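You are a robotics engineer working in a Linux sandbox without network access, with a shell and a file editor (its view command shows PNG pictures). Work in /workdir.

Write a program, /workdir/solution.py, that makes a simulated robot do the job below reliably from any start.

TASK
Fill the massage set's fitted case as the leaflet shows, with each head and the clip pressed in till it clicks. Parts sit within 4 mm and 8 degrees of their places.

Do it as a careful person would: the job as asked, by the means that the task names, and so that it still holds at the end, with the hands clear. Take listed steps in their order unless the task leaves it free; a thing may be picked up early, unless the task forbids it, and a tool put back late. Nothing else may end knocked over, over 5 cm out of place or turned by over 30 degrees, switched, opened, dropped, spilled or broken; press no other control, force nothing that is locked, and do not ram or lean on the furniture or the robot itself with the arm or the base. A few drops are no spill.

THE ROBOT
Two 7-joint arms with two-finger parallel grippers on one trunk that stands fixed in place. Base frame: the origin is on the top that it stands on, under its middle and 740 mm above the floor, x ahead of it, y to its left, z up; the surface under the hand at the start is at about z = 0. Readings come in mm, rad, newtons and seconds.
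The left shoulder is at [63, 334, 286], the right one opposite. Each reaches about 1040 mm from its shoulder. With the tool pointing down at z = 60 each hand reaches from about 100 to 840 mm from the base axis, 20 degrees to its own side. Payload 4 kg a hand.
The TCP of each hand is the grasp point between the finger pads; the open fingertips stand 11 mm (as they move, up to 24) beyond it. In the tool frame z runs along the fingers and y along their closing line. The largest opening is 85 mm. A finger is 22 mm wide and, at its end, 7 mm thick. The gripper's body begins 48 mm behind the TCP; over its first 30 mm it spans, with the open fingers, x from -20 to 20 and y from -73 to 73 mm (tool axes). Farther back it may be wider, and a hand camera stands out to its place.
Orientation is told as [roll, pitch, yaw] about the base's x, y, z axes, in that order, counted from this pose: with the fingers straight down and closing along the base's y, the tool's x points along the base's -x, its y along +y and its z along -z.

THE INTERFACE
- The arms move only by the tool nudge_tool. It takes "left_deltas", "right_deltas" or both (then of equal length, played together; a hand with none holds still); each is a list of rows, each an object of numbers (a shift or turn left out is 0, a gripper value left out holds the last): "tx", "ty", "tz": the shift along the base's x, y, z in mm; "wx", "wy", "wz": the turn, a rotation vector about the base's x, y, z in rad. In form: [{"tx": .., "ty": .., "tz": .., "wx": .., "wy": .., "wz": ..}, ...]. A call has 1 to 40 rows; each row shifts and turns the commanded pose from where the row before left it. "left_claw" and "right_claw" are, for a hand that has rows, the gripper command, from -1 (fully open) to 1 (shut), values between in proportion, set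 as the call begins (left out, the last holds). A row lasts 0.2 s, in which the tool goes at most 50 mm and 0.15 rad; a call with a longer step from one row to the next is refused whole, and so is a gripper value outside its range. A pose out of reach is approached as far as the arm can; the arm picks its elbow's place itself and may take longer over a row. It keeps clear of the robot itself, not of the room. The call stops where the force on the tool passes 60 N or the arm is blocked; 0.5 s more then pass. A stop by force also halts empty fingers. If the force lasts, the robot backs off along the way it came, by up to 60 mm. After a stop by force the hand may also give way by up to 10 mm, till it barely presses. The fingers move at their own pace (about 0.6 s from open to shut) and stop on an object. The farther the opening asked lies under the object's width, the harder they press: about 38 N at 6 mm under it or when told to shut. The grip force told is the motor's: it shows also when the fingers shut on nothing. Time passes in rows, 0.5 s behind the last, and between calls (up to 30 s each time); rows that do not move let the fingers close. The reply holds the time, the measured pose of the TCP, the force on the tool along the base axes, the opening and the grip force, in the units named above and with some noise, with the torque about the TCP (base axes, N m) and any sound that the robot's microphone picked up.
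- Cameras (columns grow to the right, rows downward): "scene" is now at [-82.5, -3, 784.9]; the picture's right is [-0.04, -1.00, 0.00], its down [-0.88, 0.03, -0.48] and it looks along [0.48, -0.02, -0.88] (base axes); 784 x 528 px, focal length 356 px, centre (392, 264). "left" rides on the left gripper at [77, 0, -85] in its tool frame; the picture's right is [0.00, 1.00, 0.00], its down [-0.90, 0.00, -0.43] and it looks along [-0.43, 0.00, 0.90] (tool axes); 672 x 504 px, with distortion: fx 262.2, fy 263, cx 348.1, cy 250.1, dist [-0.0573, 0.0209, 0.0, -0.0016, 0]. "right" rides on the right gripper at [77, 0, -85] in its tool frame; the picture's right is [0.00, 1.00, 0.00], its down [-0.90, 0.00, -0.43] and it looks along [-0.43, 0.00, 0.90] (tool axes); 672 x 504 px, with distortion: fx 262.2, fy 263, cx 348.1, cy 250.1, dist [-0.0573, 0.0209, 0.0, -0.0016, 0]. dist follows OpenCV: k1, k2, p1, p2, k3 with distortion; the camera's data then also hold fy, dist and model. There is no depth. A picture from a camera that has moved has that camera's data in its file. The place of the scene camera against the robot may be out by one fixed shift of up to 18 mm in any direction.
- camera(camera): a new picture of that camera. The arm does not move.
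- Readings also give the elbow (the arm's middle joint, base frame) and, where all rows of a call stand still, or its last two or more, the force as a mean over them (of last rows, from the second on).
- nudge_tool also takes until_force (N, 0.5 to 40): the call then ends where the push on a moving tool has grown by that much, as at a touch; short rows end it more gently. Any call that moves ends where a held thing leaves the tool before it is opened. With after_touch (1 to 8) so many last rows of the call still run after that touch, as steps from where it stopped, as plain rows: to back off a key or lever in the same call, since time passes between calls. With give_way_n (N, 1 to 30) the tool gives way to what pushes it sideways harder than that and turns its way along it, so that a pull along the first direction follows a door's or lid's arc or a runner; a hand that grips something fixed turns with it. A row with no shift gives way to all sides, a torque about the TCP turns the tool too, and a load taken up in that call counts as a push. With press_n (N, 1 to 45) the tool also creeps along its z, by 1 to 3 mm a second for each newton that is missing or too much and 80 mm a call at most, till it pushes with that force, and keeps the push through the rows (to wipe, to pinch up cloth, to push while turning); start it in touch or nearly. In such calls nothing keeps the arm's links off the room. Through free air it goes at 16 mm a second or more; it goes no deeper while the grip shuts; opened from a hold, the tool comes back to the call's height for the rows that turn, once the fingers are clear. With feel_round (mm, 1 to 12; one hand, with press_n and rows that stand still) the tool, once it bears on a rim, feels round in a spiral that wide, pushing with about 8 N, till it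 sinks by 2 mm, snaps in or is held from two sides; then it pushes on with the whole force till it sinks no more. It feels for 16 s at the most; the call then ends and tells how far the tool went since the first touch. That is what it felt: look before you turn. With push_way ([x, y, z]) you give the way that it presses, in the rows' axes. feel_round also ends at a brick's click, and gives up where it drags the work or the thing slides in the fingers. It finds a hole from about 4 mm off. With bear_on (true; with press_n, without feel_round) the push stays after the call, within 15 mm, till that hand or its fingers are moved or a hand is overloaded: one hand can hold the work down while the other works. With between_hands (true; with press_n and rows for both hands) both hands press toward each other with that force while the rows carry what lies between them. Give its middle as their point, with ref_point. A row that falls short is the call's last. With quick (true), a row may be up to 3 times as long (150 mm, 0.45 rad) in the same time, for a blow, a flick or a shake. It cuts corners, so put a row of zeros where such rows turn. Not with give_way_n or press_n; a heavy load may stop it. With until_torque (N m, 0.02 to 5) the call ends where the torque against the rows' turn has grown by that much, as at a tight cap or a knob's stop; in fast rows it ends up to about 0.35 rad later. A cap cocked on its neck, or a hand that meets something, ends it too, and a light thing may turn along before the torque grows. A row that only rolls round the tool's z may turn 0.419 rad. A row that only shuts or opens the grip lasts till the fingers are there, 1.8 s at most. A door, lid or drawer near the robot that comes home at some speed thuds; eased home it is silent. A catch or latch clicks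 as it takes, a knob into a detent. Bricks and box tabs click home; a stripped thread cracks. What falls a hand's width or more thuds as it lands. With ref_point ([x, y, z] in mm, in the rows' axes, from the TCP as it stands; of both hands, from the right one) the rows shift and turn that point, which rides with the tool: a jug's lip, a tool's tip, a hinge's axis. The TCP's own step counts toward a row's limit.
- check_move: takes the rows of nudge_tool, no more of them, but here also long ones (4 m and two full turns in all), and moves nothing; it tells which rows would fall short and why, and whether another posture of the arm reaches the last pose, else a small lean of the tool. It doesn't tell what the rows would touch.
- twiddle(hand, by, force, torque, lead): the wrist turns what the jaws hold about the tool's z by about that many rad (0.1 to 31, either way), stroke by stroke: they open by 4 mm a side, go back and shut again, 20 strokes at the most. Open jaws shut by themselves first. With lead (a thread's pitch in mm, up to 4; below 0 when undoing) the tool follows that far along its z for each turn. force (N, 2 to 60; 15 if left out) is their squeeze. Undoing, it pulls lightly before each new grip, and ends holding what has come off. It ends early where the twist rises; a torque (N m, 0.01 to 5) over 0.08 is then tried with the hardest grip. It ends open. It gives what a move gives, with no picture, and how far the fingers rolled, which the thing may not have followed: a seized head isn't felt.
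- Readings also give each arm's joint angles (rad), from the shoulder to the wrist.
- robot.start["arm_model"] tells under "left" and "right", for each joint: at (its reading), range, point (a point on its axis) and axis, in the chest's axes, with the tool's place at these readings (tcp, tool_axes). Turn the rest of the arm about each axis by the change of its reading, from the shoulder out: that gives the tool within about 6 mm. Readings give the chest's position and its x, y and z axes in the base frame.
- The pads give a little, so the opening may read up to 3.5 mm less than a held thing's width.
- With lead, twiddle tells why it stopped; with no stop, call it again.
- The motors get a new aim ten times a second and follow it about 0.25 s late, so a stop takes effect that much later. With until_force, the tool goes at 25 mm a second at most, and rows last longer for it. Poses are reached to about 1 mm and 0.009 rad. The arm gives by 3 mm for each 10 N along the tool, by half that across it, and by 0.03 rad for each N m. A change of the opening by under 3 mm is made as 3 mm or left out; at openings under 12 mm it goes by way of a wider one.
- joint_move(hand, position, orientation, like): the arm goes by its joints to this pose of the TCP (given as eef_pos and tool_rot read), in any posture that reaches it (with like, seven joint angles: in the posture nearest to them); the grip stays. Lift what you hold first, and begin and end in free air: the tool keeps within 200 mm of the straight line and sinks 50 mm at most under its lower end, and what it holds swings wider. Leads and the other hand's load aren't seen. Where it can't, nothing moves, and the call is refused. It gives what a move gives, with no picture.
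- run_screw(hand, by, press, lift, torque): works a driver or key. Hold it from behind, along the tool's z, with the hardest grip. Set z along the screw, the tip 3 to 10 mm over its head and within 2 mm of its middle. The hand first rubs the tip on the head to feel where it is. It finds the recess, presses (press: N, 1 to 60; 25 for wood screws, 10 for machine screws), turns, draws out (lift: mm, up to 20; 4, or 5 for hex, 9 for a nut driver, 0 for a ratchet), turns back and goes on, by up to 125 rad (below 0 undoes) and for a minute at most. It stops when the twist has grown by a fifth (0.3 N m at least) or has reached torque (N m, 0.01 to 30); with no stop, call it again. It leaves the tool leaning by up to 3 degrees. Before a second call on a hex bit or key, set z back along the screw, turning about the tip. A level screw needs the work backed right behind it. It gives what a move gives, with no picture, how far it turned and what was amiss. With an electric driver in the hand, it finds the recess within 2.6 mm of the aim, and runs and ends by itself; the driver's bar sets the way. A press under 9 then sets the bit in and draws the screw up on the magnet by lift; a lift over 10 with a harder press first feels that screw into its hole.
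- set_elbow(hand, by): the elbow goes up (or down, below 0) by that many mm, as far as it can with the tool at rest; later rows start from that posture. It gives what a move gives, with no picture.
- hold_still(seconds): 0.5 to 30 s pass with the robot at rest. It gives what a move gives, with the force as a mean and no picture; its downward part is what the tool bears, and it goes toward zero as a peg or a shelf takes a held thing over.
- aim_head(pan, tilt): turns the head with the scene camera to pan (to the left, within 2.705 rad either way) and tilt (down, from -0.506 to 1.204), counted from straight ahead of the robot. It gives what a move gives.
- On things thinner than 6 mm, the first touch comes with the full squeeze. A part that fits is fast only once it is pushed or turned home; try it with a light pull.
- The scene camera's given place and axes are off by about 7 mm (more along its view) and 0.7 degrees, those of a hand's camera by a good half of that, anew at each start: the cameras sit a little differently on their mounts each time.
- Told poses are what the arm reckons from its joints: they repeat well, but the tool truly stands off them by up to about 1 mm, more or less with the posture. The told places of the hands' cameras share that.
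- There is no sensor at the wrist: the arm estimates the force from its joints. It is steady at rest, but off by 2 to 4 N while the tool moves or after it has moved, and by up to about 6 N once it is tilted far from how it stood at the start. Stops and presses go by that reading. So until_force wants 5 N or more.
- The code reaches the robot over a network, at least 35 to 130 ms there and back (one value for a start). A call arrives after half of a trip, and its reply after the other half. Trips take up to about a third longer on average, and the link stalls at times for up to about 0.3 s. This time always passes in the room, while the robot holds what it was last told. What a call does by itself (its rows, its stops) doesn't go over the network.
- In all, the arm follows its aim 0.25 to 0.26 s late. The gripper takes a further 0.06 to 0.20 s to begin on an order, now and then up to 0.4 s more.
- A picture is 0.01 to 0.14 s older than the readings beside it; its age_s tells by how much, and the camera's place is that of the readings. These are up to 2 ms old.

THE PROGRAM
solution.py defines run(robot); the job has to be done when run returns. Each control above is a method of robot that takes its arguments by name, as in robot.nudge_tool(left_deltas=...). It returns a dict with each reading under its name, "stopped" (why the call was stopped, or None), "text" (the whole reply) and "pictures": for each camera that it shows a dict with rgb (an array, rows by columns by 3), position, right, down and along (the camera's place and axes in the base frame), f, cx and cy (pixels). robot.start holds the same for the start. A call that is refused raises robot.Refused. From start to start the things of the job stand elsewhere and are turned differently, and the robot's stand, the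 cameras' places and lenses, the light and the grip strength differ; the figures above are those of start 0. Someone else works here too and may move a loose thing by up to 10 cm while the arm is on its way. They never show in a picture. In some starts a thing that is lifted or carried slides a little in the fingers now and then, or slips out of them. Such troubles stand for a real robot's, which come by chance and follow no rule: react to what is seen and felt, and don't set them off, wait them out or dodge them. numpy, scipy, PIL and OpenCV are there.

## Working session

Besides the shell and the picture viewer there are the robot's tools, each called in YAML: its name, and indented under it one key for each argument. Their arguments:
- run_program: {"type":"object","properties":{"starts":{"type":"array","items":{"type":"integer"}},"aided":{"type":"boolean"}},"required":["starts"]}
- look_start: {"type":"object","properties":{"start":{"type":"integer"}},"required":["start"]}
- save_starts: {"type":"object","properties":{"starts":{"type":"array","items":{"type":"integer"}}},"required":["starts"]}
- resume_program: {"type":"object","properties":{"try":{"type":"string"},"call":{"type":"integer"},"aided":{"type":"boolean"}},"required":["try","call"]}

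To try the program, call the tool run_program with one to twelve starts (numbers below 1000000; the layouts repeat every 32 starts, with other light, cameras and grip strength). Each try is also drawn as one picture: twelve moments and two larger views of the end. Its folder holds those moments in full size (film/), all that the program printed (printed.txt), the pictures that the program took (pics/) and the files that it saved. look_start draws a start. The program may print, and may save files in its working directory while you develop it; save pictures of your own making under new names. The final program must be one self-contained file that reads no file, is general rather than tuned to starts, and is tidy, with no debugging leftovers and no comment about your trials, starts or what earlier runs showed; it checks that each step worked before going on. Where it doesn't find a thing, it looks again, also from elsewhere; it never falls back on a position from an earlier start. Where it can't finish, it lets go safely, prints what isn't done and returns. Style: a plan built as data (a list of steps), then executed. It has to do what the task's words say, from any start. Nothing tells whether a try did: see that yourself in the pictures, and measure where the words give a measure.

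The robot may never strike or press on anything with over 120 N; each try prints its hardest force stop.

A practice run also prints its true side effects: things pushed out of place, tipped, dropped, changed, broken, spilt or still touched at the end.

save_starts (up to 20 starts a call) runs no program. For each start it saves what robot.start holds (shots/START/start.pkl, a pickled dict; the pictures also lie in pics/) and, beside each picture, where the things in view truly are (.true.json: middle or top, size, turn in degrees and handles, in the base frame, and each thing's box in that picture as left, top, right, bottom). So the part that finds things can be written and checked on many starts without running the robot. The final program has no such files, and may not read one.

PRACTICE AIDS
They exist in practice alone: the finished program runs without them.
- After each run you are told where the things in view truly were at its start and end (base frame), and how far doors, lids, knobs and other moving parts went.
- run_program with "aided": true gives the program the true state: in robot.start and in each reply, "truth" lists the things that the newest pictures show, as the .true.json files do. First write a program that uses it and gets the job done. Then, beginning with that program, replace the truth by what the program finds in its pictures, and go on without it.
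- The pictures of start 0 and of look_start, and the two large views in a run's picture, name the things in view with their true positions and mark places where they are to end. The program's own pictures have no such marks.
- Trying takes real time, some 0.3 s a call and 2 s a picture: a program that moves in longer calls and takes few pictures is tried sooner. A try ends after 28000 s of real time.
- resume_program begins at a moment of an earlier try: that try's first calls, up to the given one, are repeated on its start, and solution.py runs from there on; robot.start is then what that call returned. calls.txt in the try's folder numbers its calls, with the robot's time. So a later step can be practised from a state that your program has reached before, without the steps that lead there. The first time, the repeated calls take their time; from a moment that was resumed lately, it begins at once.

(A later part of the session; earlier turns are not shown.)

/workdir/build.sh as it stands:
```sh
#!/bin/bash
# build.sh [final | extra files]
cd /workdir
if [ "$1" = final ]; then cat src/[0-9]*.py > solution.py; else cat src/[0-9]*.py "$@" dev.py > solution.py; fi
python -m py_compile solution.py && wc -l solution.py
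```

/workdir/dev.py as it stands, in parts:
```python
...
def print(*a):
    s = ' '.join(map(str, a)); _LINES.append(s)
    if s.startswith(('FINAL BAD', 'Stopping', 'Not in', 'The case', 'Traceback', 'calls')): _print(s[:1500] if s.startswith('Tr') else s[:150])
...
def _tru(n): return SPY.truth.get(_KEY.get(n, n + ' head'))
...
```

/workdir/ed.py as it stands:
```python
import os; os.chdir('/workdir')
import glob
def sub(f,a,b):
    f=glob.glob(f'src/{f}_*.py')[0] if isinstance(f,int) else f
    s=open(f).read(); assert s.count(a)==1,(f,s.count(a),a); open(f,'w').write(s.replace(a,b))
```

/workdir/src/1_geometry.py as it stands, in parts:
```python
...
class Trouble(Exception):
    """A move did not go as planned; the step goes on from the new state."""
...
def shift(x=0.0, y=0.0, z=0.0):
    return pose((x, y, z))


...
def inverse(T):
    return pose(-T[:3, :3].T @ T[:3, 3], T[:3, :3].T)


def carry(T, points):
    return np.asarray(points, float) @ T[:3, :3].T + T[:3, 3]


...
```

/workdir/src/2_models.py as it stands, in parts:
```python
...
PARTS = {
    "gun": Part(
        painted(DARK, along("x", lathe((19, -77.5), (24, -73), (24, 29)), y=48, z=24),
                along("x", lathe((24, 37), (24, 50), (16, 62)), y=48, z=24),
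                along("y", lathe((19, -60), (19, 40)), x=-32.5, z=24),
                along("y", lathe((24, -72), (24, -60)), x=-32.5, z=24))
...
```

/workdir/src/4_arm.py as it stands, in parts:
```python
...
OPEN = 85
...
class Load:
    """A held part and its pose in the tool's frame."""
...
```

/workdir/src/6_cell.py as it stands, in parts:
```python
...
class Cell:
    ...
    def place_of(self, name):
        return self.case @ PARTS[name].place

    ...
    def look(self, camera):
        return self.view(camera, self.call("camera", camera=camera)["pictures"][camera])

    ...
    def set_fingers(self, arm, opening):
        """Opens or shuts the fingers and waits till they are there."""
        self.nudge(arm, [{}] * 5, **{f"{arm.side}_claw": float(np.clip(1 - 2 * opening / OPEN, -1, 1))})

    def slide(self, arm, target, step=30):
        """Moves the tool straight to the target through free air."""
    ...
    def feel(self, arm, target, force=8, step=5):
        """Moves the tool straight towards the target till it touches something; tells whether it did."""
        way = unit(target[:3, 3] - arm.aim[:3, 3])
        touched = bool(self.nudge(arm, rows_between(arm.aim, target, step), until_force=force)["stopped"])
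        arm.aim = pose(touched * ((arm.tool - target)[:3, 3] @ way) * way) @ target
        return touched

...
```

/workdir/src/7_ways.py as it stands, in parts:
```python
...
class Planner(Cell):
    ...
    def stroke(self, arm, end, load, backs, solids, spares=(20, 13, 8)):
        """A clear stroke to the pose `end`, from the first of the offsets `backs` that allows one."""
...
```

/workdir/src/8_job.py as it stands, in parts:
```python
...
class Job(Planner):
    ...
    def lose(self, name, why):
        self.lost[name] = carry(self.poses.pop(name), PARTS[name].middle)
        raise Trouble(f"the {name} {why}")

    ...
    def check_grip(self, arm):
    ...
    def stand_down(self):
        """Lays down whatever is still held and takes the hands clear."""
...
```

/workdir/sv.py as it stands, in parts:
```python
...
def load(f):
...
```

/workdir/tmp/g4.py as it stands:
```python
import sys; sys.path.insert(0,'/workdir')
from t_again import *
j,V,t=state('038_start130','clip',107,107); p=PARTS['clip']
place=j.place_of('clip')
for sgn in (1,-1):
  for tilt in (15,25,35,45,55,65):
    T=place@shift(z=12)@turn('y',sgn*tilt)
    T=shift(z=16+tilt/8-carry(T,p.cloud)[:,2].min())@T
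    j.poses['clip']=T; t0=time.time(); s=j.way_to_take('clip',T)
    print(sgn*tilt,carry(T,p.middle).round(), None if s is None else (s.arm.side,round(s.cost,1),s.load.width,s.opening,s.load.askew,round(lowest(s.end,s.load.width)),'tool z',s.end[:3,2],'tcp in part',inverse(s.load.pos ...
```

```bash
cd /workdir && cat > lowdrops.py <<'E'


# ======================================================================== forced low drops (practice only)
_lu, _co = Job.line_up, Job.carry_out
def _line_up(self, stroke, place):
    if not hasattr(self, 'dropped'):
        self.rng = np.random.default_rng(int(abs(self.case[0, 3] * 1000)))
        self.dropped = {n for n in PARTS if self.rng.random() > (0.95 if n == 'clip' else 0.45)}
    ok = _lu(self, stroke, place)
    arm, name = stroke.arm, stroke.load.name
    if ok and name not in self.dropped:
        self.dropped.add(name)
        h = self.rng.choice([2, 8, 20, 45]); d = self.rng.normal(0, 2, 2)
        self.slide(arm, shift(d[0], d[1], h) @ arm.aim)
        self.set_fingers(arm, min(arm.load.width + 14, OPEN)); back = arm.aim
        self.slide(arm, shift(z=max(55 - h, 10)) @ arm.aim)
        self.set_fingers(arm, 0); self.look('scene'); self.look(arm.side)
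        t = _tru(name)
        print(f'DROPPED {name} from', h, d.round(1), '->', (carry(inverse(self.case), t['centre']) - carry(PARTS[name].place, PARTS[name].middle)).round(), 'tilt', t.get('tilt'))
        self.check_grip(arm)
    return ok
def _carry_out(self, action, name):
    try: _co(self, action, name)
    except DeadEnd as e:
        print('DEAD:', e); self.stand_down()
Job.line_up, Job.carry_out = _line_up, _carry_out
E
./build.sh lowdrops.py; cat dev.py | head -70
```

```text
2148 solution.py

# ======================================================================== practice wrapper
import pickle as _pickle, time as _time, traceback as _tb
np.set_printoptions(precision=2, suppress=True, linewidth=220)
_print, _LINES = print, []
def print(*a):
    s = ' '.join(map(str, a)); _LINES.append(s)
    if s.startswith(('FINAL BAD', 'Stopping', 'Not in', 'The case', 'Traceback', 'calls')): _print(s[:1500] if s.startswith('Tr') else s[:150])
class _Spy:
    def __init__(s, robot):
        s.r, s.Refused, s.start, s.log, s.n, s.truth, s.clock = robot, robot.Refused, robot.start, [], 0, {}, 0
        s.keep('start', {}, robot.start)
    def keep(s, name, kw, rep):
        r = dict(rep)
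        if 'pictures' in r: r['pictures'] = {c: {k: v for k, v in p.items() if k != 'rgb'} for c, p in r['pictures'].items()}
        s.log.append((s.n, name, kw, r)); s.clock = rep.get('clock', s.clock)
        for t in rep.get('truth', None) or []: s.truth[t['name']] = t
    def __getattr__(s, name):
        def f(**kw):
            s.n += 1
            try: rep = getattr(s.r, name)(**kw)
            except s.Refused as e:
                s.log.append((s.n, name, kw, {'refused': str(e)})); print('   REFUSED', s.n, name, e); raise
            s.keep(name, kw, rep)
            ex = [l[:200] for l in rep['text'].split('\n') if not l.startswith(('left_', 'right_', 'clock', 'chest', 'head pan', 'truth')) and 'joints allow' not in l and 'by as much as was asked' not in l]
            if ex and name not in ('camera', 'check_move'): print('   TEXT', s.n, name, ex)
            return rep
        return f
_run = run
def run(robot):
    global SPY
    SPY = _Spy(robot); t0 = _time.time()
    try:
        _run(SPY)
        if 'truth' in robot.start: _final()
    except Exception: print(_tb.format_exc())
    finally:
        _pickle.dump(SPY.log, open('log.pkl', 'wb')); _pickle.dump(globals().get('REC'), open('rec.pkl', 'wb'))
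        print('calls', SPY.n, 'clock', SPY.clock, 'real', round(_time.time() - t0), 'cpu', round(_time.process_time()))
        open('dbg.txt', 'w').write('\n'.join(_LINES) + '\n')
_KEY = dict(gun='display massage gun', battery='battery pack', charger='charger', bottle='oil bottle', clip='holding clip')
def _tru(n): return SPY.truth.get(_KEY.get(n, n + ' head'))
def _final():
    SPY.truth = {}
    for c in ('left', 'right', 'scene'): SPY.camera(camera=c)
    c = SPY.truth['fitted case']; C = shift(*c['centre'][:2]) @ turn('z', c['yaw']); out = []; bad = []
    for n, p in PARTS.items():
        t = _tru(n)
        if not t: out.append(n + ' unseen'); continue
        e = np.linalg.norm(carry(C @ p.place, p.middle) - t['centre']); per = {0: 0, 1: 360, 2: 180}[p.turns]
        y = per and abs((t['yaw'] - c['yaw'] + per / 2) % per - per / 2)
        out.append(f"{n} {e:.1f}/{t['tilt']}/{y:.0f}")
        if e > 3.5 or t['tilt'] > 6 or y > 6: bad.append(n)
    print('FINAL', 'BAD ' + str(bad) if bad else 'OK', ' '.join(out))
def _say(*a): print(f'[{SPY.n} {SPY.clock:.0f}s]', *a)
def _wrap(cls, name, before=None, after=None):
    f = getattr(cls, name)
    def g(self, *a, **k):
        b = before(self, *a, **k) if before else None
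        r = f(self, *a, **k)
        if after: after(self, r, b, *a, **k)
        return r
    setattr(cls, name, g)
def _err(n, T):
    t = _tru(n); return None if not t else (carry(T, PARTS[n].middle) - t['centre']).round(1)
def _tw(T): return untwist(T) * [1, 1, 1, 57.3, 57.3, 57.3]
def _lean(T): return round(angle_between(T[:3, 2], -UP))
def _hand(a):
    t = _tru(a.load.name); T = a.tool @ a.load.pose
    return t and f"err {_err(a.load.name, T)} tilt {angle_between(T[:3, 2], UP):.0f}/{t['tilt']}"
```

run_program:
  starts: [0,1,2,3]
  aided: true

```text
start 0: the program ran to its end; ended at 1154 s after 612 calls; force stops 0; side effects: none; picture: runs/039_start0/film.png
truly, at the start (base frame, mm): fitted case middle [253.0, -145.0, 15.0], turned 1.0 degrees; display massage gun middle [359.0, 132.0, 24.0], turned 154.0 degrees; battery pack middle [428.0, 350.0, 18.0], turned 61.0 degrees; charger middle [513.0, -627.0, 32.0], turned 15.0 degrees; oil bottle middle [435.0, -418.0, 38.0], turned 86.0 degrees; ball head middle [275.0, -430.0, 16.0], turned -76.0 degrees; flat head middle [176.0, -500.0, 15.0], turned 58.0 degrees; bullet head middle [280.0, -329.0, 12.0], turned 60.0 degrees; fork head middle [499.0, -255.0, 10.0], turned 146.0 degrees; cushion head middle [611.0, -424.0, 18.0], turned 84.0 degrees; wedge head middle [463.0, -348.0, 11.0], turned 76.0 degrees; dome head middle [358.0, -320.0, 14.0], turned 77.0 degrees; holding clip middle [207.0, 159.0, 10.0], turned 92.0 degrees; leaflet middle [629.0, -140.0, 133.0], turned -93.0 degrees; bulb cage middle [365.0, -675.0, 38.0], turned -90.0 degrees; pink shade middle [265.0, -675.0, 9.0], turned -90.0 degrees
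truly, at the end (base frame, mm): fitted case middle [253.0, -145.0, 15.0], turned 0.0 degrees; display massage gun middle [173.0, -175.0, 36.0], turned 0.0 degrees; battery pack middle [295.0, -193.0, 30.0], turned 0.0 degrees; charger middle [380.0, -223.0, 44.0], turned 1.0 degrees; oil bottle middle [379.0, -150.0, 50.0], turned 149.0 degrees; ball head middle [100.0, -65.0, 45.0], turned 46.0 degrees; flat head middle [150.0, -63.0, 39.0], turned -91.0 degrees; bullet head middle [201.0, -64.0, 46.0], turned 3.0 degrees; fork head middle [252.0, -64.0, 45.0], turned 1.0 degrees; cushion head middle [304.0, -63.0, 41.0], turned 90.0 degrees; wedge head middle [354.0, -63.0, 45.0], turned -180.0 degrees; dome head middle [405.0, -62.0, 38.0], turned 102.0 degrees; holding clip middle [142.0, -191.0, 39.0], turned -180.0 degrees; leaflet middle [629.0, -140.0, 133.0], turned -93.0 degrees
The case is filled.
calls 612 clock 1153.8 real 781 cpu 137

start 1: the program ran to its end; ended at 2069 s after 1000 calls; force stops 0; side effects: none; picture: runs/039_start1/film.png
truly, at the start (base frame, mm): fitted case middle [370.0, 70.0, 15.0], turned -90.0 degrees; display massage gun middle [566.0, 426.0, 24.0], turned 125.0 degrees; battery pack middle [347.0, 408.0, 18.0], turned 177.0 degrees; charger middle [195.0, -405.0, 32.0], turned -170.0 degrees; oil bottle middle [587.0, -310.0, 38.0], turned -146.0 degrees; ball head middle [427.0, -271.0, 16.0], turned -74.0 degrees; flat head middle [286.0, -222.0, 15.0], turned -42.0 degrees; bullet head middle [463.0, -180.0, 12.0], turned -36.0 degrees; fork head middle [323.0, -397.0, 10.0], turned -124.0 degrees; cushion head middle [500.0, -352.0, 18.0], turned -54.0 degrees; wedge head middle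 [98.0, -146.0, 11.0], turned 48.0 degrees; dome head middle [156.0, -4.0, 14.0], turned -116.0 degrees; holding clip middle [115.0, 160.0, 10.0], turned -109.0 degrees; leaflet middle [649.0, 18.0, 133.0], turned -90.0 degrees; bulb cage middle [365.0, -475.0, 38.0], turned -90.0 degrees; bulb cage middle [365.0, -565.0, 38.0], turned -90.0 degrees
truly, at the end (base frame, mm): fitted case middle [370.0, 70.0, 15.0], turned -90.0 degrees; display massage gun middle [341.0, 151.0, 36.0], turned -91.0 degrees; battery pack middle [322.0, 30.0, 30.0], turned 90.0 degrees; charger middle [99.0, -10.0, 15.0], turned 90.0 degrees; oil bottle middle [364.0, -54.0, 50.0], turned -101.0 degrees; ball head middle [452.0, 223.0, 45.0], turned 133.0 degrees; flat head middle [452.0, 172.0, 38.0], turned -145.0 degrees; bullet head middle [452.0, 121.0, 46.0], turned 179.0 degrees; fork head middle [452.0, 70.0, 45.0], turned -90.0 degrees; cushion head middle [452.0, 19.0, 41.0], turned 163.0 degrees; wedge head middle [453.0, -31.0, 46.0], turned 90.0 degrees; dome head middle [452.0, -83.0, 38.0], turned 78.0 degrees; holding clip middle [325.0, 182.0, 39.0], turned 91.0 degrees; leaflet middle [649.0, 18.0, 133.0], turned -90.0 degrees
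Not in the case: charger.
FINAL BAD ['charger'] gun 1.0/0/1 clip 0.1/0/1 ball 0.0/0/0 flat 0.0/1/0 bullet 0.0/1/0 fork 0.0/0/0 cushion 0.0/0/0 wedge 1.7/2/0 dome 0.5/1/0 batter
calls 1000 clock 2068.5 real 1449 cpu 379

start 2: the program ran to its end; ended at 1670 s after 810 calls; force stops 0; side effects: none; picture: runs/039_start2/film.png
truly, at the start (base frame, mm): fitted case middle [346.0, 140.0, 15.0], turned -90.0 degrees; display massage gun middle [236.0, 477.0, 24.0], turned 166.0 degrees; battery pack middle [394.0, 445.0, 18.0], turned 85.0 degrees; charger middle [348.0, -231.0, 32.0], turned 161.0 degrees; oil bottle middle [170.0, -349.0, 38.0], turned -13.0 degrees; ball head middle [403.0, -348.0, 16.0], turned -118.0 degrees; flat head middle [123.0, -76.0, 15.0], turned -53.0 degrees; bullet head middle [548.0, -201.0, 12.0], turned -7.0 degrees; fork head middle [453.0, -199.0, 10.0], turned -147.0 degrees; cushion head middle [52.0, -125.0, 18.0], turned 98.0 degrees; wedge head middle [186.0, -203.0, 11.0], turned 122.0 degrees; dome head middle [156.0, 8.0, 14.0], turned -110.0 degrees; holding clip middle [32.0, 187.0, 10.0], turned 161.0 degrees; leaflet middle [581.0, 78.0, 133.0], turned -92.0 degrees; bulb cage middle [315.0, -425.0, 38.0], turned -90.0 degrees
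truly, at the end (base frame, mm): fitted case middle [346.0, 140.0, 15.0], turned -90.0 degrees; display massage gun middle [317.0, 221.0, 36.0], turned -90.0 degrees; battery pack middle [297.0, 100.0, 30.0], turned -90.0 degrees; charger middle [348.0, 441.0, 32.0], turned -90.0 degrees; oil bottle middle [342.0, 16.0, 50.0], turned -3.0 degrees; ball head middle [428.0, 293.0, 45.0], turned -90.0 degrees; flat head middle [428.0, 243.0, 38.0], turned 179.0 degrees; bullet head middle [429.0, 191.0, 46.0], turned -134.0 degrees; fork head middle [429.0, 140.0, 45.0], turned 90.0 degrees; cushion head middle [428.0, 89.0, 41.0], turned -101.0 degrees; wedge head middle [429.0, 39.0, 45.0], turned 90.0 degrees; dome head middle [429.0, -13.0, 38.0], turned 177.0 degrees; holding clip middle [301.0, 252.0, 39.0], turned 90.0 degrees; bulb cage middle [315.0, -515.0, 38.0], turned -90.0 degrees; bulb cage middle [415.0, -570.0, 38.0], turned -90.0 degrees; bulb cage middle [315.0, -425.0, 38.0], turned -90.0 degrees
Not in the case: charger.
FINAL BAD ['charger'] gun 1.0/0/0 clip 0.1/0/0 ball 0.0/0/0 flat 1.0/1/0 bullet 1.0/2/0 fork 1.0/0/0 cushion 0.0/1/0 wedge 1.4/1/0 dome 1.1/1/0 batter
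calls 810 clock 1670.0 real 1282 cpu 409

start 3: the program ran to its end; ended at 1181 s after 639 calls; force stops 0; side effects: none; picture: runs/039_start3/film.png
truly, at the start (base frame, mm): fitted case middle [382.0, 188.0, 15.0], turned -95.0 degrees; display massage gun middle [239.0, 510.0, 24.0], turned 30.0 degrees; battery pack middle [487.0, 612.0, 18.0], turned -55.0 degrees; charger middle [103.0, -249.0, 32.0], turned 73.0 degrees; oil bottle middle [308.0, -198.0, 38.0], turned -51.0 degrees; ball head middle [299.0, -77.0, 16.0], turned 140.0 degrees; flat head middle [212.0, 173.0, 15.0], turned 83.0 degrees; bullet head middle [205.0, -239.0, 12.0], turned 20.0 degrees; fork head middle [475.0, -158.0, 10.0], turned -114.0 degrees; cushion head middle [577.0, -177.0, 18.0], turned -7.0 degrees; wedge head middle [612.0, -255.0, 11.0], turned 151.0 degrees; dome head middle [324.0, -269.0, 14.0], turned -160.0 degrees; holding clip middle [425.0, 435.0, 10.0], turned -6.0 degrees; leaflet middle [640.0, 173.0, 133.0], turned -92.0 degrees; bulb cage middle [365.0, -375.0, 38.0], turned -90.0 degrees; pink shade middle [265.0, -375.0, 9.0], turned -90.0 degrees
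truly, at the end (base frame, mm): fitted case middle [382.0, 188.0, 15.0], turned -95.0 degrees; display massage gun middle [360.0, 269.0, 36.0], turned -96.0 degrees; battery pack middle [330.0, 150.0, 30.0], turned -95.0 degrees; charger middle [294.0, 68.0, 44.0], turned -95.0 degrees; oil bottle middle [367.0, 62.0, 50.0], turned 13.0 degrees; ball head middle [476.0, 334.0, 45.0], turned -43.0 degrees; flat head middle [472.0, 282.0, 38.0], turned 169.0 degrees; bullet head middle [468.0, 232.0, 46.0], turned 175.0 degrees; fork head middle [463.0, 181.0, 45.0], turned 85.0 degrees; cushion head middle [459.0, 130.0, 41.0], turned -36.0 degrees; wedge head middle [455.0, 79.0, 45.0], turned 86.0 degrees; dome head middle [451.0, 28.0, 38.0], turned 141.0 degrees; holding clip middle [357.0, 303.0, 46.0], turned 85.0 degrees; bulb cage middle [365.0, -375.0, 38.0], turned -90.0 degrees; leaflet middle [640.0, 173.0, 133.0], turned -92.0 degrees; bulb cage middle [365.0, -465.0, 38.0], turned -90.0 degrees
Not in the case: clip.
FINAL BAD ['clip'] gun 2.2/0/1 clip 12.3/34/0 ball 1.3/1/0 flat 0.7/1/0 bullet 0.4/0/0 fork 0.7/0/0 cushion 0.2/0/0 wedge 0.3/0/1 dome 0.9/1/0 battery
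calls 639 clock 1180.8 real 806 cpu 169
```

```bash
cd /workdir && for s in 0 1 2 3; do echo "== $s"; grep -n "DROPPED\|DEAD\|^[a-z]*: \|FINAL" runs/039_start$s/dbg.txt | cut -c1-170 | uniq -f1 -c | head -50; done
```

```text
== 0
      1 27:DROPPED clip from 8 [-0.4  2. ] -> [ -0. -10.   7.] tilt 33
      1 28:clip: the clip slipped out of the fingers
      1 39:clip: the clip could not be laid flat
      1 89:DROPPED bullet from 20 [2.7 2.4] -> [-21. -11.  -6.] tilt 90
      1 90:bullet: the bullet slipped out of the fingers
      1 171:DROPPED battery from 2 [-0.4  1.2] -> [1. 0. 8.] tilt 10
      1 172:battery: the battery slipped out over its pocket
      1 176:battery: the battery stands 4 mm too high
      1 215:FINAL OK gun 2.1/0/0 clip 1.5/0/0 ball 2.0/0/0 flat 1.4/3/0 bullet 1.4/1/0 fork 1.4/0/1 cushion 0.0/1/0 wedge 1.0/0/0 dome 1.5/1/0 battery 1.5/0/0 charger 2.0/0/1 bot
== 1
      1 10:DROPPED gun from 20 [-0.9  2.8] -> [-0. -1.  0.] tilt 0
      1 11:gun: the gun slipped out over its pocket
      1 29:DROPPED clip from 2 [ 1.7 -0.1] -> [ 0. -0.  1.] tilt 0
      1 30:clip: the clip slipped out of the fingers
      1 97:DROPPED fork from 8 [-3.2  2.5] -> [-37.  79. -35.] tilt 94
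      1 98:fork: the fork slipped out of the fingers
      1 132:DROPPED cushion from 45 [ 0.4 -1.1] -> [-9.  3.  9.] tilt 23
      1 133:cushion: the cushion slipped out of the fingers
      1 170:DROPPED dome from 20 [ 0.4 -1.7] -> [-11.  -6.   8.] tilt 41
      1 171:dome: the dome slipped out of the fingers
      1 181:dome: the dome could not be laid flat
      1 215:charger: there is no free way for the left arm
      1 221:DROPPED charger from 45 [-4.1 -2.8] -> [-16.  41.  -1.] tilt 90
      1 222:charger: the charger slipped out over its pocket
      1 224:charger: the charger is not in its pocket
      1 231:charger: the charger is not where it was
      2 246:charger: the charger stays on the rim
      1 256:charger: the charger is not where it was
      2 272:charger: the charger stays on the rim
      1 285:charger: the charger is not where it was
      1 302:charger: the charger is not in its pocket
      1 317:charger: the charger stays on the rim
      1 318:DEAD: the charger did not go in
      1 331:DROPPED bottle from 2 [ 2.2 -2.8] -> [-1. -1.  0.] tilt 0
      1 332:bottle: the bottle slipped out over its pocket
      1 338:FINAL BAD ['charger'] gun 1.0/0/1 clip 0.1/0/1 ball 0.0/0/0 flat 0.0/1/0 bullet 0.0/1/0 fork 0.0/0/0 cushion 0.0/0/0 wedge 1.7/2/0 dome 0.5/1/0 battery 1.5/0/0 charge
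== 2
      1 9:DROPPED gun from 2 [-2.3  2.2] -> [-0.  0.  5.] tilt 6
      1 10:gun: the gun slipped out over its pocket
      1 28:DROPPED clip from 8 [1.6 1.9] -> [-2.  1. 16.] tilt 0
      1 29:clip: the clip slipped out of the fingers
      1 79:DROPPED bullet from 2 [0.3 0. ] -> [ 0. -2. 12.] tilt 3
      1 80:bullet: the bullet slipped out of the fingers
      1 116:DROPPED cushion from 45 [-0.6  3.3] -> [19.  3.  1.] tilt 69
      1 117:cushion: the cushion slipped out of the fingers
      1 142:wedge: the left arm did not get through: stopped (left hand): the held thing left the tool; the commanded pose is now the measured one
      1 143:wedge: the wedge slipped out of the fingers
      1 159:DROPPED wedge from 45 [-2.8  1.6] -> [10. 35. -3.] tilt 126
      1 160:wedge: the wedge slipped out of the fingers
      1 164:wedge: the wedge can't be taken from where it seems to lie
      1 193:DROPPED dome from 20 [-2.4 -1.2] -> [ 4. 15.  2.] tilt 70
      1 194:dome: the dome slipped out of the fingers
      1 230:charger: the left hand was stopped: stopped in row 4 (left hand): the held thing left the tool; the commanded pose is now the measured one
      1 231:charger: the charger slipped out of the fingers
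      1 235:DEAD: the charger is not in sight
      1 243:DROPPED bottle from 2 [-2.9 -2.2] -> [-1. -0.  0.] tilt 0
      1 244:bottle: the bottle slipped out over its pocket
      1 250:FINAL BAD ['charger'] gun 1.0/0/0 clip 0.1/0/0 ball 0.0/0/0 flat 1.0/1/0 bullet 1.0/2/0 fork 1.0/0/0 cushion 0.0/1/0 wedge 1.4/1/0 dome 1.1/1/0 battery 1.1/0/0 charge
== 3
      1 32:DROPPED clip from 2 [-2.9  0.2] -> [-1. 11.  8.] tilt 35
      1 33:clip: the clip slipped out of the fingers
      1 37:clip: the clip can't be taken from where it seems to lie
      1 40:DEAD: there is no way on for the clip
      1 52:DROPPED ball from 20 [-1.3  2.5] -> [20. 13. -2.] tilt 72
      1 53:ball: the ball slipped out of the fingers
      1 126:DROPPED cushion from 2 [0.3 1.3] -> [ 22. -18.   3.] tilt 77
      1 127:cushion: the cushion slipped out of the fingers
      1 167:DROPPED dome from 20 [ 2.2 -4. ] -> [-12. -11.   2.] tilt 73
      1 168:dome: the dome slipped out of the fingers
      1 224:FINAL BAD ['clip'] gun 2.2/0/1 clip 12.3/34/0 ball 1.3/1/0 flat 0.7/1/0 bullet 0.4/0/0 fork 0.7/0/0 cushion 0.2/0/0 wedge 0.3/0/1 dome 0.9/1/0 battery 1.6/0/0 charger
```

```bash
cd /workdir && sed -n 222,238p runs/039_start2/dbg.txt | cut -c1-220; echo; sed -n 212,320p runs/039_start1/dbg.txt | cut -c1-190 | grep -v TEXT | head -70; echo; sed -n 30,42p runs/039_start3/dbg.txt | cut -c1-220
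```

```text
[707 1341s]  feel {} miss [ 0.05  0.32 15.  ] F [0.2 0.9 1.6] gap 0.0 True None
[709 1343s]  SEAT battery
[709 1343s] ===== charger
[709 1343s] stroke left charger at [ 349. -232.   47.] lean 0 w 29 cost 0.7
[709 1343s] park right
[712 1350s]  refit (0.97 n100 1.5/0.6) [-0.4 -0.1 -0.1]
[715 1355s]  refit (0.89 n154 0.2/0.2) [-0.6  0.1 -0.1]
   TEXT 717 nudge_tool ['stopped in row 4 (left hand): the held thing left the tool; the commanded pose is now the measured one']
charger: the left hand was stopped: stopped in row 4 (left hand): the held thing left the tool; the commanded pose is now the measured one
charger: the charger slipped out of the fingers
[719 1361s] FIND AGAIN charger
[723 1363s] park left
   TEXT 762 joint_move ['heard: thud', 'stopped (left hand): the held thing left the tool; the commanded pose is now the measured one']
DEAD: the charger is not in sight
[776 1592s]  SEAT charger
[776 1592s] ===== bottle
[776 1592s] stroke left bottle at [ 173. -348.   48.] lean 15 w 32 cost 2.5

[626 1166s] ===== charger
[626 1166s] stroke left charger at [ 195. -403.   45.] lean 8 w 45 cost 2.1
[627 1169s] park right
charger: there is no free way for the left arm
[628 1173s] stroke right charger at [ 200. -403.   46.] lean 23 w 29 cost 4.3
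[631 1180s]  refit (0.73 n91 1.3/0.5) [-0.1 -0.6  0.1]
[634 1185s]  refit (0.95 n187 1.4/0.3) [-1.3 -1.2  0.1]
[637 1190s] stroke right charger at [292. -50.  57.] lean 22 w 29 cost 0.4
[639 1194s]  load 1 (0.10 n17 0.0/0.0) (0.87 n150 2.6/3.0) [-0.6  1.2 -0.2  0.2 -3.  -0.3] err [ 1. -1. -0.] tilt 3/0 gap 29.2
DROPPED charger from 45 [-4.1 -2.8] -> [-16.  41.  -1.] tilt 90
charger: the charger slipped out over its pocket
[652 1208s] stroke right charger at [292. -55. 100.] lean 0 w 0 cost 0.2
charger: the charger is not in its pocket
[657 1215s] FIND AGAIN charger
[668 1230s]  found [ -0.6 -13.8  -1. ] {'name': 'charger', 'centre': [333.0, -39.0, 43.0], 'size': [45.0, 29.0, 64.0], 'yaw': -51.0, 'tilt': 90, 'foot_top_z': [28.0, 57.0]}
[668 1230s] stroke left charger at [318. -35.  56.] lean 1 w 45 cost 0.6
[668 1230s] park right
[671 1262s]  refit (0.74 n129 0.6/0.5) [ -1.3 -13.5  -0.9]
[673 1267s]  feel {} miss [-0.41  1.63  0.13] F [0.7 0.7 1. ] gap 65.6 False None
charger: the charger is not where it was
[677 1271s] FIND AGAIN charger
[681 1273s] park left
[689 1291s]  found [-14.2 -12.5  -0.1] {'name': 'charger', 'centre': [331.0, -42.0, 43.0], 'size': [45.0, 29.0, 64.0], 'yaw': -48.0, 'tilt': 90, 'foot_top_z': [28.0, 57.0]}
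[689 1291s] stroke right charger at [334. -40.  56.] lean 3 w 45 cost 0.6
[692 1320s]  refit (0.71 n95 0.7/0.5) [-13.9 -12.8  -0.1]
[695 1324s]  refit (0.68 n108 0.3/0.1) [-13.7 -12.7  -0.1]
[698 1330s] handover [370. -25. 153.] [-37.   0.  13. -69.  69. -69.]
[703 1342s]  load 2 (0.50 n106 0.0/0.0) (0.82 n193 1.2/2.6) [-1.1  0.3  0.4 -2.6  0.3 -0.4] err [-0.1 12.7 13.1] tilt 45/135 gap 45.6
[712 1352s]  load 2 (0.63 n156 0.0/0.0) (0.79 n194 0.6/0.3) [-0.4  0.5 -0.1 -0.1  0.3 -0. ] err [-0.5 13.2 13.3] tilt 45/135 gap 28.9
[712 1352s] stroke left charger at [293. -54.  59.] lean 0 w 29 cost 0.4
[712 1352s] park right
[716 1363s]  load 1 (0.62 n79 0.0/0.0) (0.78 n101 0.6/0.9) [-0.  -0.1  0.3 -0.1  0.9  0. ] err [-0.4  0.1 18.6] tilt 1/180 gap 28.9
[722 1370s]  feel {'force': 10, 'step': 3} miss [-0.3   0.04 30.53] F [0.5 0.  1.2] gap 28.9 True bottom 30.7
charger: the charger stays on the rim
[726 1390s] stroke left charger at [292. -55.  60.] lean 1 w 29 cost 0.9
[728 1400s]  load 1 (0.59 n78 0.0/0.0) (0.70 n92 1.2/1.7) [-0.2 -0.3  0.1  1.1  1.3  0.2] err [-0.2 -0.3 18.2] tilt 2/179 gap 28.9
[734 1407s]  feel {'force': 10, 'step': 3} miss [-0.04  0.39 31.31] F [ 0.1 -0.7  1.4] gap 28.9 True bottom 30.9
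charger: the charger stays on the rim
[738 1428s] stroke left charger at [170. -10.  48.] lean 3 w 29 cost 0.3
[740 1429s]  load 1 (0.35 n47 0.0/0.0) (0.45 n59 0.6/0.9) (0.37 n48 23.3/34.1) +13 [-0.2 -0.   0.2  0.8  0.4  0.2] err [-0.3  0.7 18.4] tilt 1/178 gap 28.9
[742 1435s]  feel {} miss [ 0.04 -0.04 26.81] F [0.  0.1 2.2] gap 28.9 True bottom 18.8
[745 1439s] stroke left charger at [170. -10.  47.] lean 0 w 29 cost 0.2
charger: the charger is not where it was
[747 1440s] FIND AGAIN charger
[751 1443s] park left
[759 1461s]  found [-16.2   9.9  -1.7] {'name': 'charger', 'centre': [118.0, 17.0, 15.0], 'size': [45.0, 29.0, 64.0], 'yaw': -120.0, 'tilt': 90, 'foot_top_z': [0.0, 29.0]}
[759 1461s] stroke left charger at [123.  15.  27.] lean 8 w 45 cost 1.7
[760 1482s] park right
[764 1492s]  refit (0.73 n103 0.4/0.7) [-16.2  10.6  -1.7]
[767 1498s]  refit (0.91 n136 1.5/0.3) [-17.5  11.1  -1.7]
[770 1502s] handover [370.  27. 154.] [-37.   0.  19.  75.  75.  65.]
[776 1516s]  load 2 (0.51 n96 0.0/0.0) (0.87 n161 0.6/1.8) [ 0.4  0.5 -0.3 -1.1 -1.3 -0.8] err [  0.8 -14.1  12.3] tilt 48/132 gap 44.8
[785 1526s]  load 2 (0.84 n206 0.0/0.0) (0.85 n212 0.7/1.5) [-0.2  0.   0.1  0.6  1.3  0.5] err [  0.4 -13.9  11.9] tilt 48/132 gap 29.2
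[785 1526s] stroke right charger at [292. -54.  59.] lean 1 w 29 cost 0.4
[785 1526s] park left
[788 1536s]  load 1 (0.49 n60 0.0/0.0) (0.73 n91 0.6/1.8) [-1.1  0.6 -0.2  0.1  1.8  0.5] err [ 0.4 -0.8 19.3] tilt 2/179 gap 29.2
[794 1543s]  feel {'force': 10, 'step': 3} miss [ 0.23  0.05 31.53] F [ 2.6  1.  -0.6] gap 29.2 True bottom 31.0
charger: the charger stays on the rim
[798 1563s] stroke right charger at [293. -57.  58.] lean 3 w 29 cost 0.9
[800 1573s]  load 1 (0.48 n60 0.0/0.0) (0.69 n84 0.5/3.0) [ 0.8 -0.8  0.3 -1.8 -1.6 -1.7] err [ 0.1 -1.3 18.2] tilt 2/178 gap 28.9
[806 1580s]  feel {'force': 10, 'step': 3} miss [-0.77 -0.59 30.29] F [1.4 1.6 1.8] gap 28.9 True bottom 30.5
charger: the charger stays on the rim
[810 1600s] stroke right charger at [171. -11.  47.] lean 2 w 29 cost 0.4
[812 1603s]  load 1 (0.55 n67 0.0/0.0) (0.57 n70 0.8/2.0) [-0.  0.  0. -0. -0.  0.] err [-0.4 -1.1 18.6] tilt 0/179 gap 28.9
[814 1608s]  feel {} miss [-0.91 -0.78 26.64] F [ 1.   1.4 -0.2] gap 28.9 True bottom 18.6
[817 1612s] stroke right charger at [170. -10.  47.] lean 0 w 29 cost 0.3
[819 1613s]  refit (0.94 n100 7.3/1.1) [-5.8  2.4  0.2]
[819 1613s] stroke right charger at [164.  -6.  47.] lean 0 w 29 cost 0.3
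[821 1615s]  refit (1.00 n108 0.2/0.2) [-5.8  2.4  0.5]
charger: the charger is not where it was

[102 241s]  load 1 (0.12 n21 0.0/0.0) (0.97 n173 2.3/2.0) [ 0.5  1.   0.1 -0.7 -1.8 -0.6] err [ 1.3 -1.  -1.6] tilt 2/0 gap 20.0
[106 245s]  case [ 0.4  1.4  0.5 -0.   0.   0. ]
DROPPED clip from 2 [-2.9  0.2] -> [-1. 11.  8.] tilt 35
clip: the clip slipped out of the fingers
[115 254s] FIND AGAIN clip
[119 256s] park right
[127 274s]  found [-1.  -0.2 -1.9] {'name': 'holding clip', 'centre': [357.0, 303.0, 47.0], 'size': [82.0, 20.0, 54.0], 'yaw': 86.0, 'tilt': 35, 'foot_top_z': [18.0, 75.0]}
clip: the clip can't be taken from where it seems to lie
[127 274s] FIND AGAIN clip
[138 302s]  found [-1.   0.  -1.7] {'name': 'holding clip', 'centre': [357.0, 303.0, 47.0], 'size': [82.0, 20.0, 54.0], 'yaw': 86.0, 'tilt': 35, 'foot_top_z': [18.0, 75.0]}
DEAD: there is no way on for the clip
[138 302s] park left
[139 321s]  SEAT clip
```

```bash
cd /workdir && timeout 100 python - <<'E'
import pickle
L=pickle.load(open('runs/039_start2/log.pkl','rb'))
for n,name,kw,r in L:
    if 715<=n<=776 and 'left_eef_pos' in r:
        t=[x for x in r.get('truth') or [] if x['name']=='charger']
        if name!='camera' or t: print(n,name,kw.get('camera',''),r['left_eef_pos'],r['left_finger_gap'],r['left_grasp_force'],r['left_force'],r.get('heard'),(t[0]['centre'],t[0]['tilt']) if t else '')
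E
```

```text
716 nudge_tool  [348.1, -231.7, 46.7] 28.7 41.2 [-2.2, -0.4, -0.5] None ([348.0, -231.0, 32.0], 0)
717 nudge_tool  [348.7, -231.8, 71.8] 4.1 37.0 [-2.1, -0.6, -0.6] None ([348.0, -231.0, 32.0], 0)
718 nudge_tool  [348.6, -231.5, 91.2] 4.1 37.5 [-1.4, -0.6, -1.7] None ([348.0, -231.0, 51.0], 0)
719 nudge_tool  [347.5, -230.6, 147.3] 4.1 36.7 [-1.8, -0.3, -1.6] None ([347.0, -230.0, 107.0], 0)
720 hold_still  [347.4, -230.8, 147.4] 4.1 37.5 [-1.7, -0.3, -1.8] None ([347.0, -230.0, 107.0], 0)
724 joint_move  [417.8, 218.6, 351.8] 4.1 37.1 [-2.0, 1.0, -1.0] None ([417.0, 218.0, 312.0], 0)
725 joint_move  [418.0, 218.0, 351.7] 4.1 36.7 [-2.0, 1.0, -1.0] None ([417.0, 218.0, 312.0], 0)
727 joint_move  [418.0, 218.0, 351.7] 4.1 36.7 [-1.9, 1.0, -1.0] None ([417.0, 218.0, 312.0], 0)
729 joint_move  [418.0, 218.0, 351.7] 4.1 36.5 [-2.0, 1.1, -0.9] None ([417.0, 218.0, 312.0], 0)
732 joint_move  [346.8, 165.9, 169.6] 4.1 37.1 [-0.2, 0.3, -1.8] None ([346.0, 166.0, 130.0], 0)
734 joint_move  [347.4, 165.7, 169.9] 4.1 37.0 [-2.0, -0.4, -1.7] None ([347.0, 165.0, 130.0], 0)
736 joint_move  [347.3, 165.5, 169.6] 4.1 37.1 [-2.2, -1.4, -1.7] None ([347.0, 167.0, 130.0], 0)
739 joint_move  [429.1, 28.9, 169.6] 4.1 36.8 [-0.6, 0.1, -1.4] None ([429.0, 30.0, 130.0], 0)
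741 joint_move  [429.1, 29.4, 169.8] 4.1 36.7 [-1.2, -0.3, -1.3] None ([428.0, 29.0, 130.0], 0)
743 joint_move  [429.4, 29.4, 169.7] 4.1 37.4 [-1.4, -0.1, -1.7] None ([429.0, 29.0, 130.0], 0)
746 joint_move  [83.6, -73.9, 170.0] 4.1 37.2 [-0.1, -0.5, -2.0] None ([83.0, -74.0, 130.0], 0)
748 joint_move  [84.5, -73.6, 169.6] 4.1 37.4 [-2.2, -0.6, -2.5] None ([85.0, -72.0, 130.0], 0)
750 joint_move  [84.4, -73.6, 170.4] 4.1 37.1 [-1.6, -0.6, -2.6] None ([85.0, -74.0, 131.0], 0)
753 joint_move  [261.8, 14.4, 351.6] 4.1 36.8 [-2.4, -0.5, -2.5] None ([261.0, 14.0, 312.0], 0)
754 joint_move  [359.3, 539.7, 259.6] 4.1 36.7 [-1.8, 0.0, -1.2] None ([359.0, 539.0, 220.0], 0)
756 joint_move  [250.2, 539.7, 260.5] 4.1 37.0 [-0.6, -0.1, -2.4] None ([250.0, 539.0, 221.0], 0)
758 joint_move  [250.0, 539.7, 260.1] 4.1 36.5 [-0.4, -0.3, -3.0] None ([250.0, 539.0, 220.0], 0)
760 joint_move  [250.1, 539.6, 260.1] 4.1 36.7 [-0.5, -0.5, -2.5] None ([250.0, 539.0, 220.0], 0)
762 joint_move  [351.8, 435.1, 260.0] 0.0 25.5 [-1.9, -0.5, -1.4] thud ([348.0, 441.0, 32.0], 0)
763 joint_move  [469.9, 540.1, 260.2] 0.0 26.2 [-1.2, -0.2, -1.0] None ([348.0, 441.0, 32.0], 0)
766 joint_move  [359.5, 540.0, 260.0] 0.0 26.4 [-1.2, 0.5, -0.4] None ([348.0, 441.0, 32.0], 0)
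768 joint_move  [360.0, 540.1, 259.9] 0.0 25.8 [-1.3, 0.4, -0.6] None ([348.0, 441.0, 32.0], 0)
770 joint_move  [359.8, 420.0, 260.0] 0.0 25.6 [-0.9, -0.1, -1.0] None ([348.0, 441.0, 32.0], 0)
772 joint_move  [359.8, 420.1, 259.9] 0.0 25.9 [-0.9, -0.2, -1.0] None ([348.0, 441.0, 32.0], 0)
774 joint_move  [249.9, 539.9, 260.0] 0.0 25.8 [0.1, -1.5, -0.8] None ([348.0, 441.0, 32.0], 0)
```

```bash
cd /workdir && PYTHONPATH=. python - <<'E'
from ed import sub
sub(4,'OPEN = 85\n','OPEN, EMPTY = 85, 1.5  # the gaps between open fingers, and below which shut ones hold nothing\n')
sub(4,'''    def forward(self, joints):''','''    def has_slipped(self):
        return bool(self.load) and self.gap < max(self.load.width - 5, EMPTY)

    def forward(self, joints):''')
sub(8,'''        load = arm.load
        if load and arm.gap < load.width / 2:
            self.poses[load.name], arm.load = arm.tool @ load.pose, None
            place = self.place_of(load.name)
            if PARTS[load.name].tops and np.hypot(*(self.poses[load.name] - place)[:2, 3]) < 8:
                self.poses[load.name] = place
                raise Trouble(f"the {load.name} slipped out over its pocket")
            self.lose(load.name, "slipped out of the fingers")
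''','''        if not arm.has_slipped():
            return
        name, T, place = arm.load.name, arm.tool @ arm.load.pose, self.place_of(arm.load.name)
        if arm.gap > EMPTY:
            arm.load = Load(name, inverse(arm.tool) @ shift(z=-SLID) @ T, arm.gap, askew=True)
            raise Trouble(f"the {name} has slid down in the fingers")
        self.poses[name], arm.load = T, None
        if PARTS[name].tops and np.hypot(*(T - place)[:2, 3]) < 8:
            self.poses[name] = place
            raise Trouble(f"the {name} slipped out over its pocket")
        self.lose(name, "slipped out of the fingers")
''')
sub(8,'if not any(arm.load and arm.gap < arm.load.width / 2 for arm in self.arms.values()):','if not any(arm.has_slipped() for arm in self.arms.values()):')
sub(8,'TOLERANCE = 4\n','TOLERANCE = 4\nSLID = 25  # how much lower a part may hang that the fingers have caught again by a thinner end\n')
sub(8,'if load.askew and arm.gap > 4:','if load.askew and arm.gap > EMPTY:')
sub(8,'self.feel(arm, shift(z=-8) @ end)','self.feel(arm, shift(z=-8 - SLID * arm.load.askew) @ end)')
sub(8,'"could not be laid flat"','"may have tipped over"')
sub(7,'''        spares = [spare for spare in spares if load.width + spare <= OPEN]
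''','''        spares = [spare for spare in spares if load.width + spare <= OPEN]
        by_feel = 7 if load.askew and load is not arm.load else 0  # round things are slimmer than their boxes
''')
sub(7,'if room < (5 if spare > spares[-1] else 2):','if room + by_feel < (5 if spare > spares[-1] else 2):')
sub(5,'''        """The best (score, pose, views) for each way of resting near that spot."""''','''        """The best (score, pose, views) for each way of resting near that spot, and for it end for end."""''')
sub(5,'''            best.append((*max(guesses, key=lambda guess: guess[0]), [patch[1] for patch in patches]))
        return best
''','''            first, *others = sorted(guesses, key=lambda guess: -guess[0])
            best += [first, *[guess for guess in others if guess[1][:3, 2] @ first[1][:3, 2] < -0.9][:1]]
        return [(score, T, [patch[1] for patch in patches]) for score, T in best]
''')
sub(5,'key=lambda guess: -guess[0])[:6]):','key=lambda guess: -guess[0])[:8]):')
E
timeout 550 python tmp/g4.py;  timeout 300 python t_again.py 039_start1 charger 657 668
```

```text
15 [308. 252.  47.] ('right', np.float64(6.0), 20, 28, False, 61, 'tool z', array([-0.26, -0.  , -0.97]), 'tcp in part', array([ 0., -0., 71.])) 1 s
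25 [313. 252.  48.] ('right', np.float64(20.3), 25, 45, True, 59, 'tool z', array([-0., -0., -1.]), 'tcp in part', array([-6.,  0., 63.])) 3 s
35 [317. 252.  48.] ('right', np.float64(20.7), 25, 45, True, 57, 'tool z', array([ 0.,  0., -1.]), 'tcp in part', array([-8.,  0., 61.])) 5 s
45 [320. 252.  48.] ('right', np.float64(23.7), 25, 45, True, 57, 'tool z', array([ 0., -0., -1.]), 'tcp in part', array([-12.,  -0.,  62.])) 5 s
55 [323. 252.  47.] ('right', np.float64(27.8), 25, 45, True, 57, 'tool z', array([ 0.,  0., -1.]), 'tcp in part', array([-17.,  -0.,  62.])) 5 s
65 [326. 252.  45.] None 3 s
-15 [294. 252.  47.] ('right', np.float64(6.0), 20, 28, False, 61, 'tool z', array([ 0.26,  0.  , -0.97]), 'tcp in part', array([ 0.,  0., 71.])) 1 s
-25 [290. 252.  48.] ('right', np.float64(20.3), 25, 45, True, 59, 'tool z', array([ 0.,  0., -1.]), 'tcp in part', array([ 6., -0., 63.])) 3 s
-35 [286. 252.  48.] ('right', np.float64(20.7), 25, 45, True, 57, 'tool z', array([-0., -0., -1.]), 'tcp in part', array([ 8., -0., 61.])) 4 s
-45 [282. 252.  48.] ('right', np.float64(20.2), 25, 45, True, 54, 'tool z', array([-0.,  0., -1.]), 'tcp in part', array([10., -0., 60.])) 4 s
-55 [279. 252.  47.] ('right', np.float64(23.5), 25, 45, True, 53, 'tool z', array([-0., -0., -1.]), 'tcp in part', array([14.,  0., 60.])) 4 s
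-65 [277. 252.  45.] ('right', np.float64(30.5), 14, 22, True, 51, 'tool z', array([ 0.,  0., -1.]), 'tcp in part', array([19., -0., 58.])) 3 s
{'name': 'charger', 'centre': [333.0, -39.0, 43.0], 'size': [45.0, 29.0, 64.0], 'yaw': -51.0, 'tilt': 90, 'foot_top_z': [28.0, 57.0]}
668 -> 0.43 (array([332.42, -52.76,  42.06]), 92) 29 s
```

```bash
cd /workdir && timeout 250 python t_again.py 039_start1 charger 677 689;  timeout 250 python t_again.py 039_start1 charger 747 759
```

```text
{'name': 'charger', 'centre': [331.0, -42.0, 43.0], 'size': [45.0, 29.0, 64.0], 'yaw': -48.0, 'tilt': 90, 'foot_top_z': [28.0, 57.0]}
689 -> 0.54 (array([330.83, -42.  ,  42.65]), 91) 26 s
{'name': 'charger', 'centre': [118.0, 17.0, 15.0], 'size': [45.0, 29.0, 64.0], 'yaw': -120.0, 'tilt': 90, 'foot_top_z': [0.0, 29.0]}
759 -> 0.63 (array([116.73,  17.36,  11.25]), 92) 21 s
```

```bash
cd /workdir && PYTHONPATH=. python - <<'E'
from ed import sub
sub(5,'''        """The best (score, pose, views) for each way of resting near that spot, and for it end for end."""''','''        """The best (score, pose, views) near that spot for each way of resting and of pointing."""''')
sub(5,'''            first, *others = sorted(guesses, key=lambda guess: -guess[0])
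            best += [first, *[guess for guess in others if guess[1][:3, 2] @ first[1][:3, 2] < -0.9][:1]]
        return [(score, T, [patch[1] for patch in patches]) for score, T in best]
''','''            least = 0.8 * max(score for score, _ in guesses)
            while guesses:
                score, T = max(guesses, key=lambda guess: guess[0])
                best.append((score, T, [patch[1] for patch in patches]))
                guesses = [(s, P) for s, P in guesses if s > least and P[:3, 2] @ T[:3, 2] < 0.3]
        return best
''')
E
timeout 300 python t_again.py 039_start1 charger 657 668
```

```text
{'name': 'charger', 'centre': [333.0, -39.0, 43.0], 'size': [45.0, 29.0, 64.0], 'yaw': -51.0, 'tilt': 90, 'foot_top_z': [28.0, 57.0]}
668 -> 0.52 (array([333.75, -39.63,  42.13]), 90) 27 s
```

View /workdir/tmp/a.png

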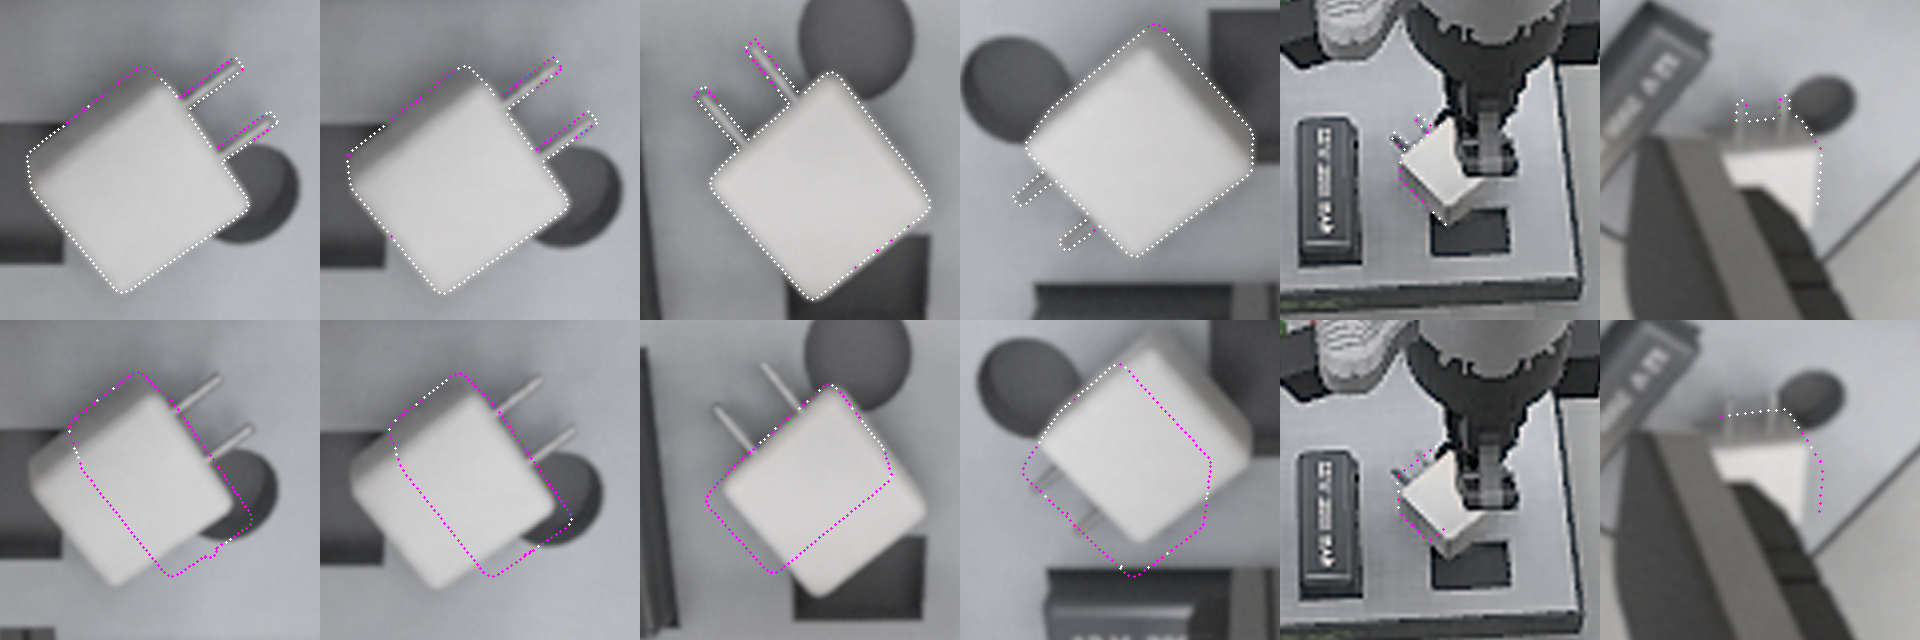

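```bash
cd /workdir && ./build.sh lowdrops.py && cat > d.sh <<'E'
#!/bin/bash
for d in /workdir/runs/$1_start*; do echo "== ${d##*_}"; grep "DROPPED\|DEAD\|^[a-z]*: \|FINAL\|Trace" $d/dbg.txt | grep -v "slipped out of the fingers\|over its pocket" | sed 's/; the commanded.*//' | cut -c1-${2:-130} | uniq -c | cut -c6-; done
E
chmod +x d.sh
```

```text
2160 solution.py
```

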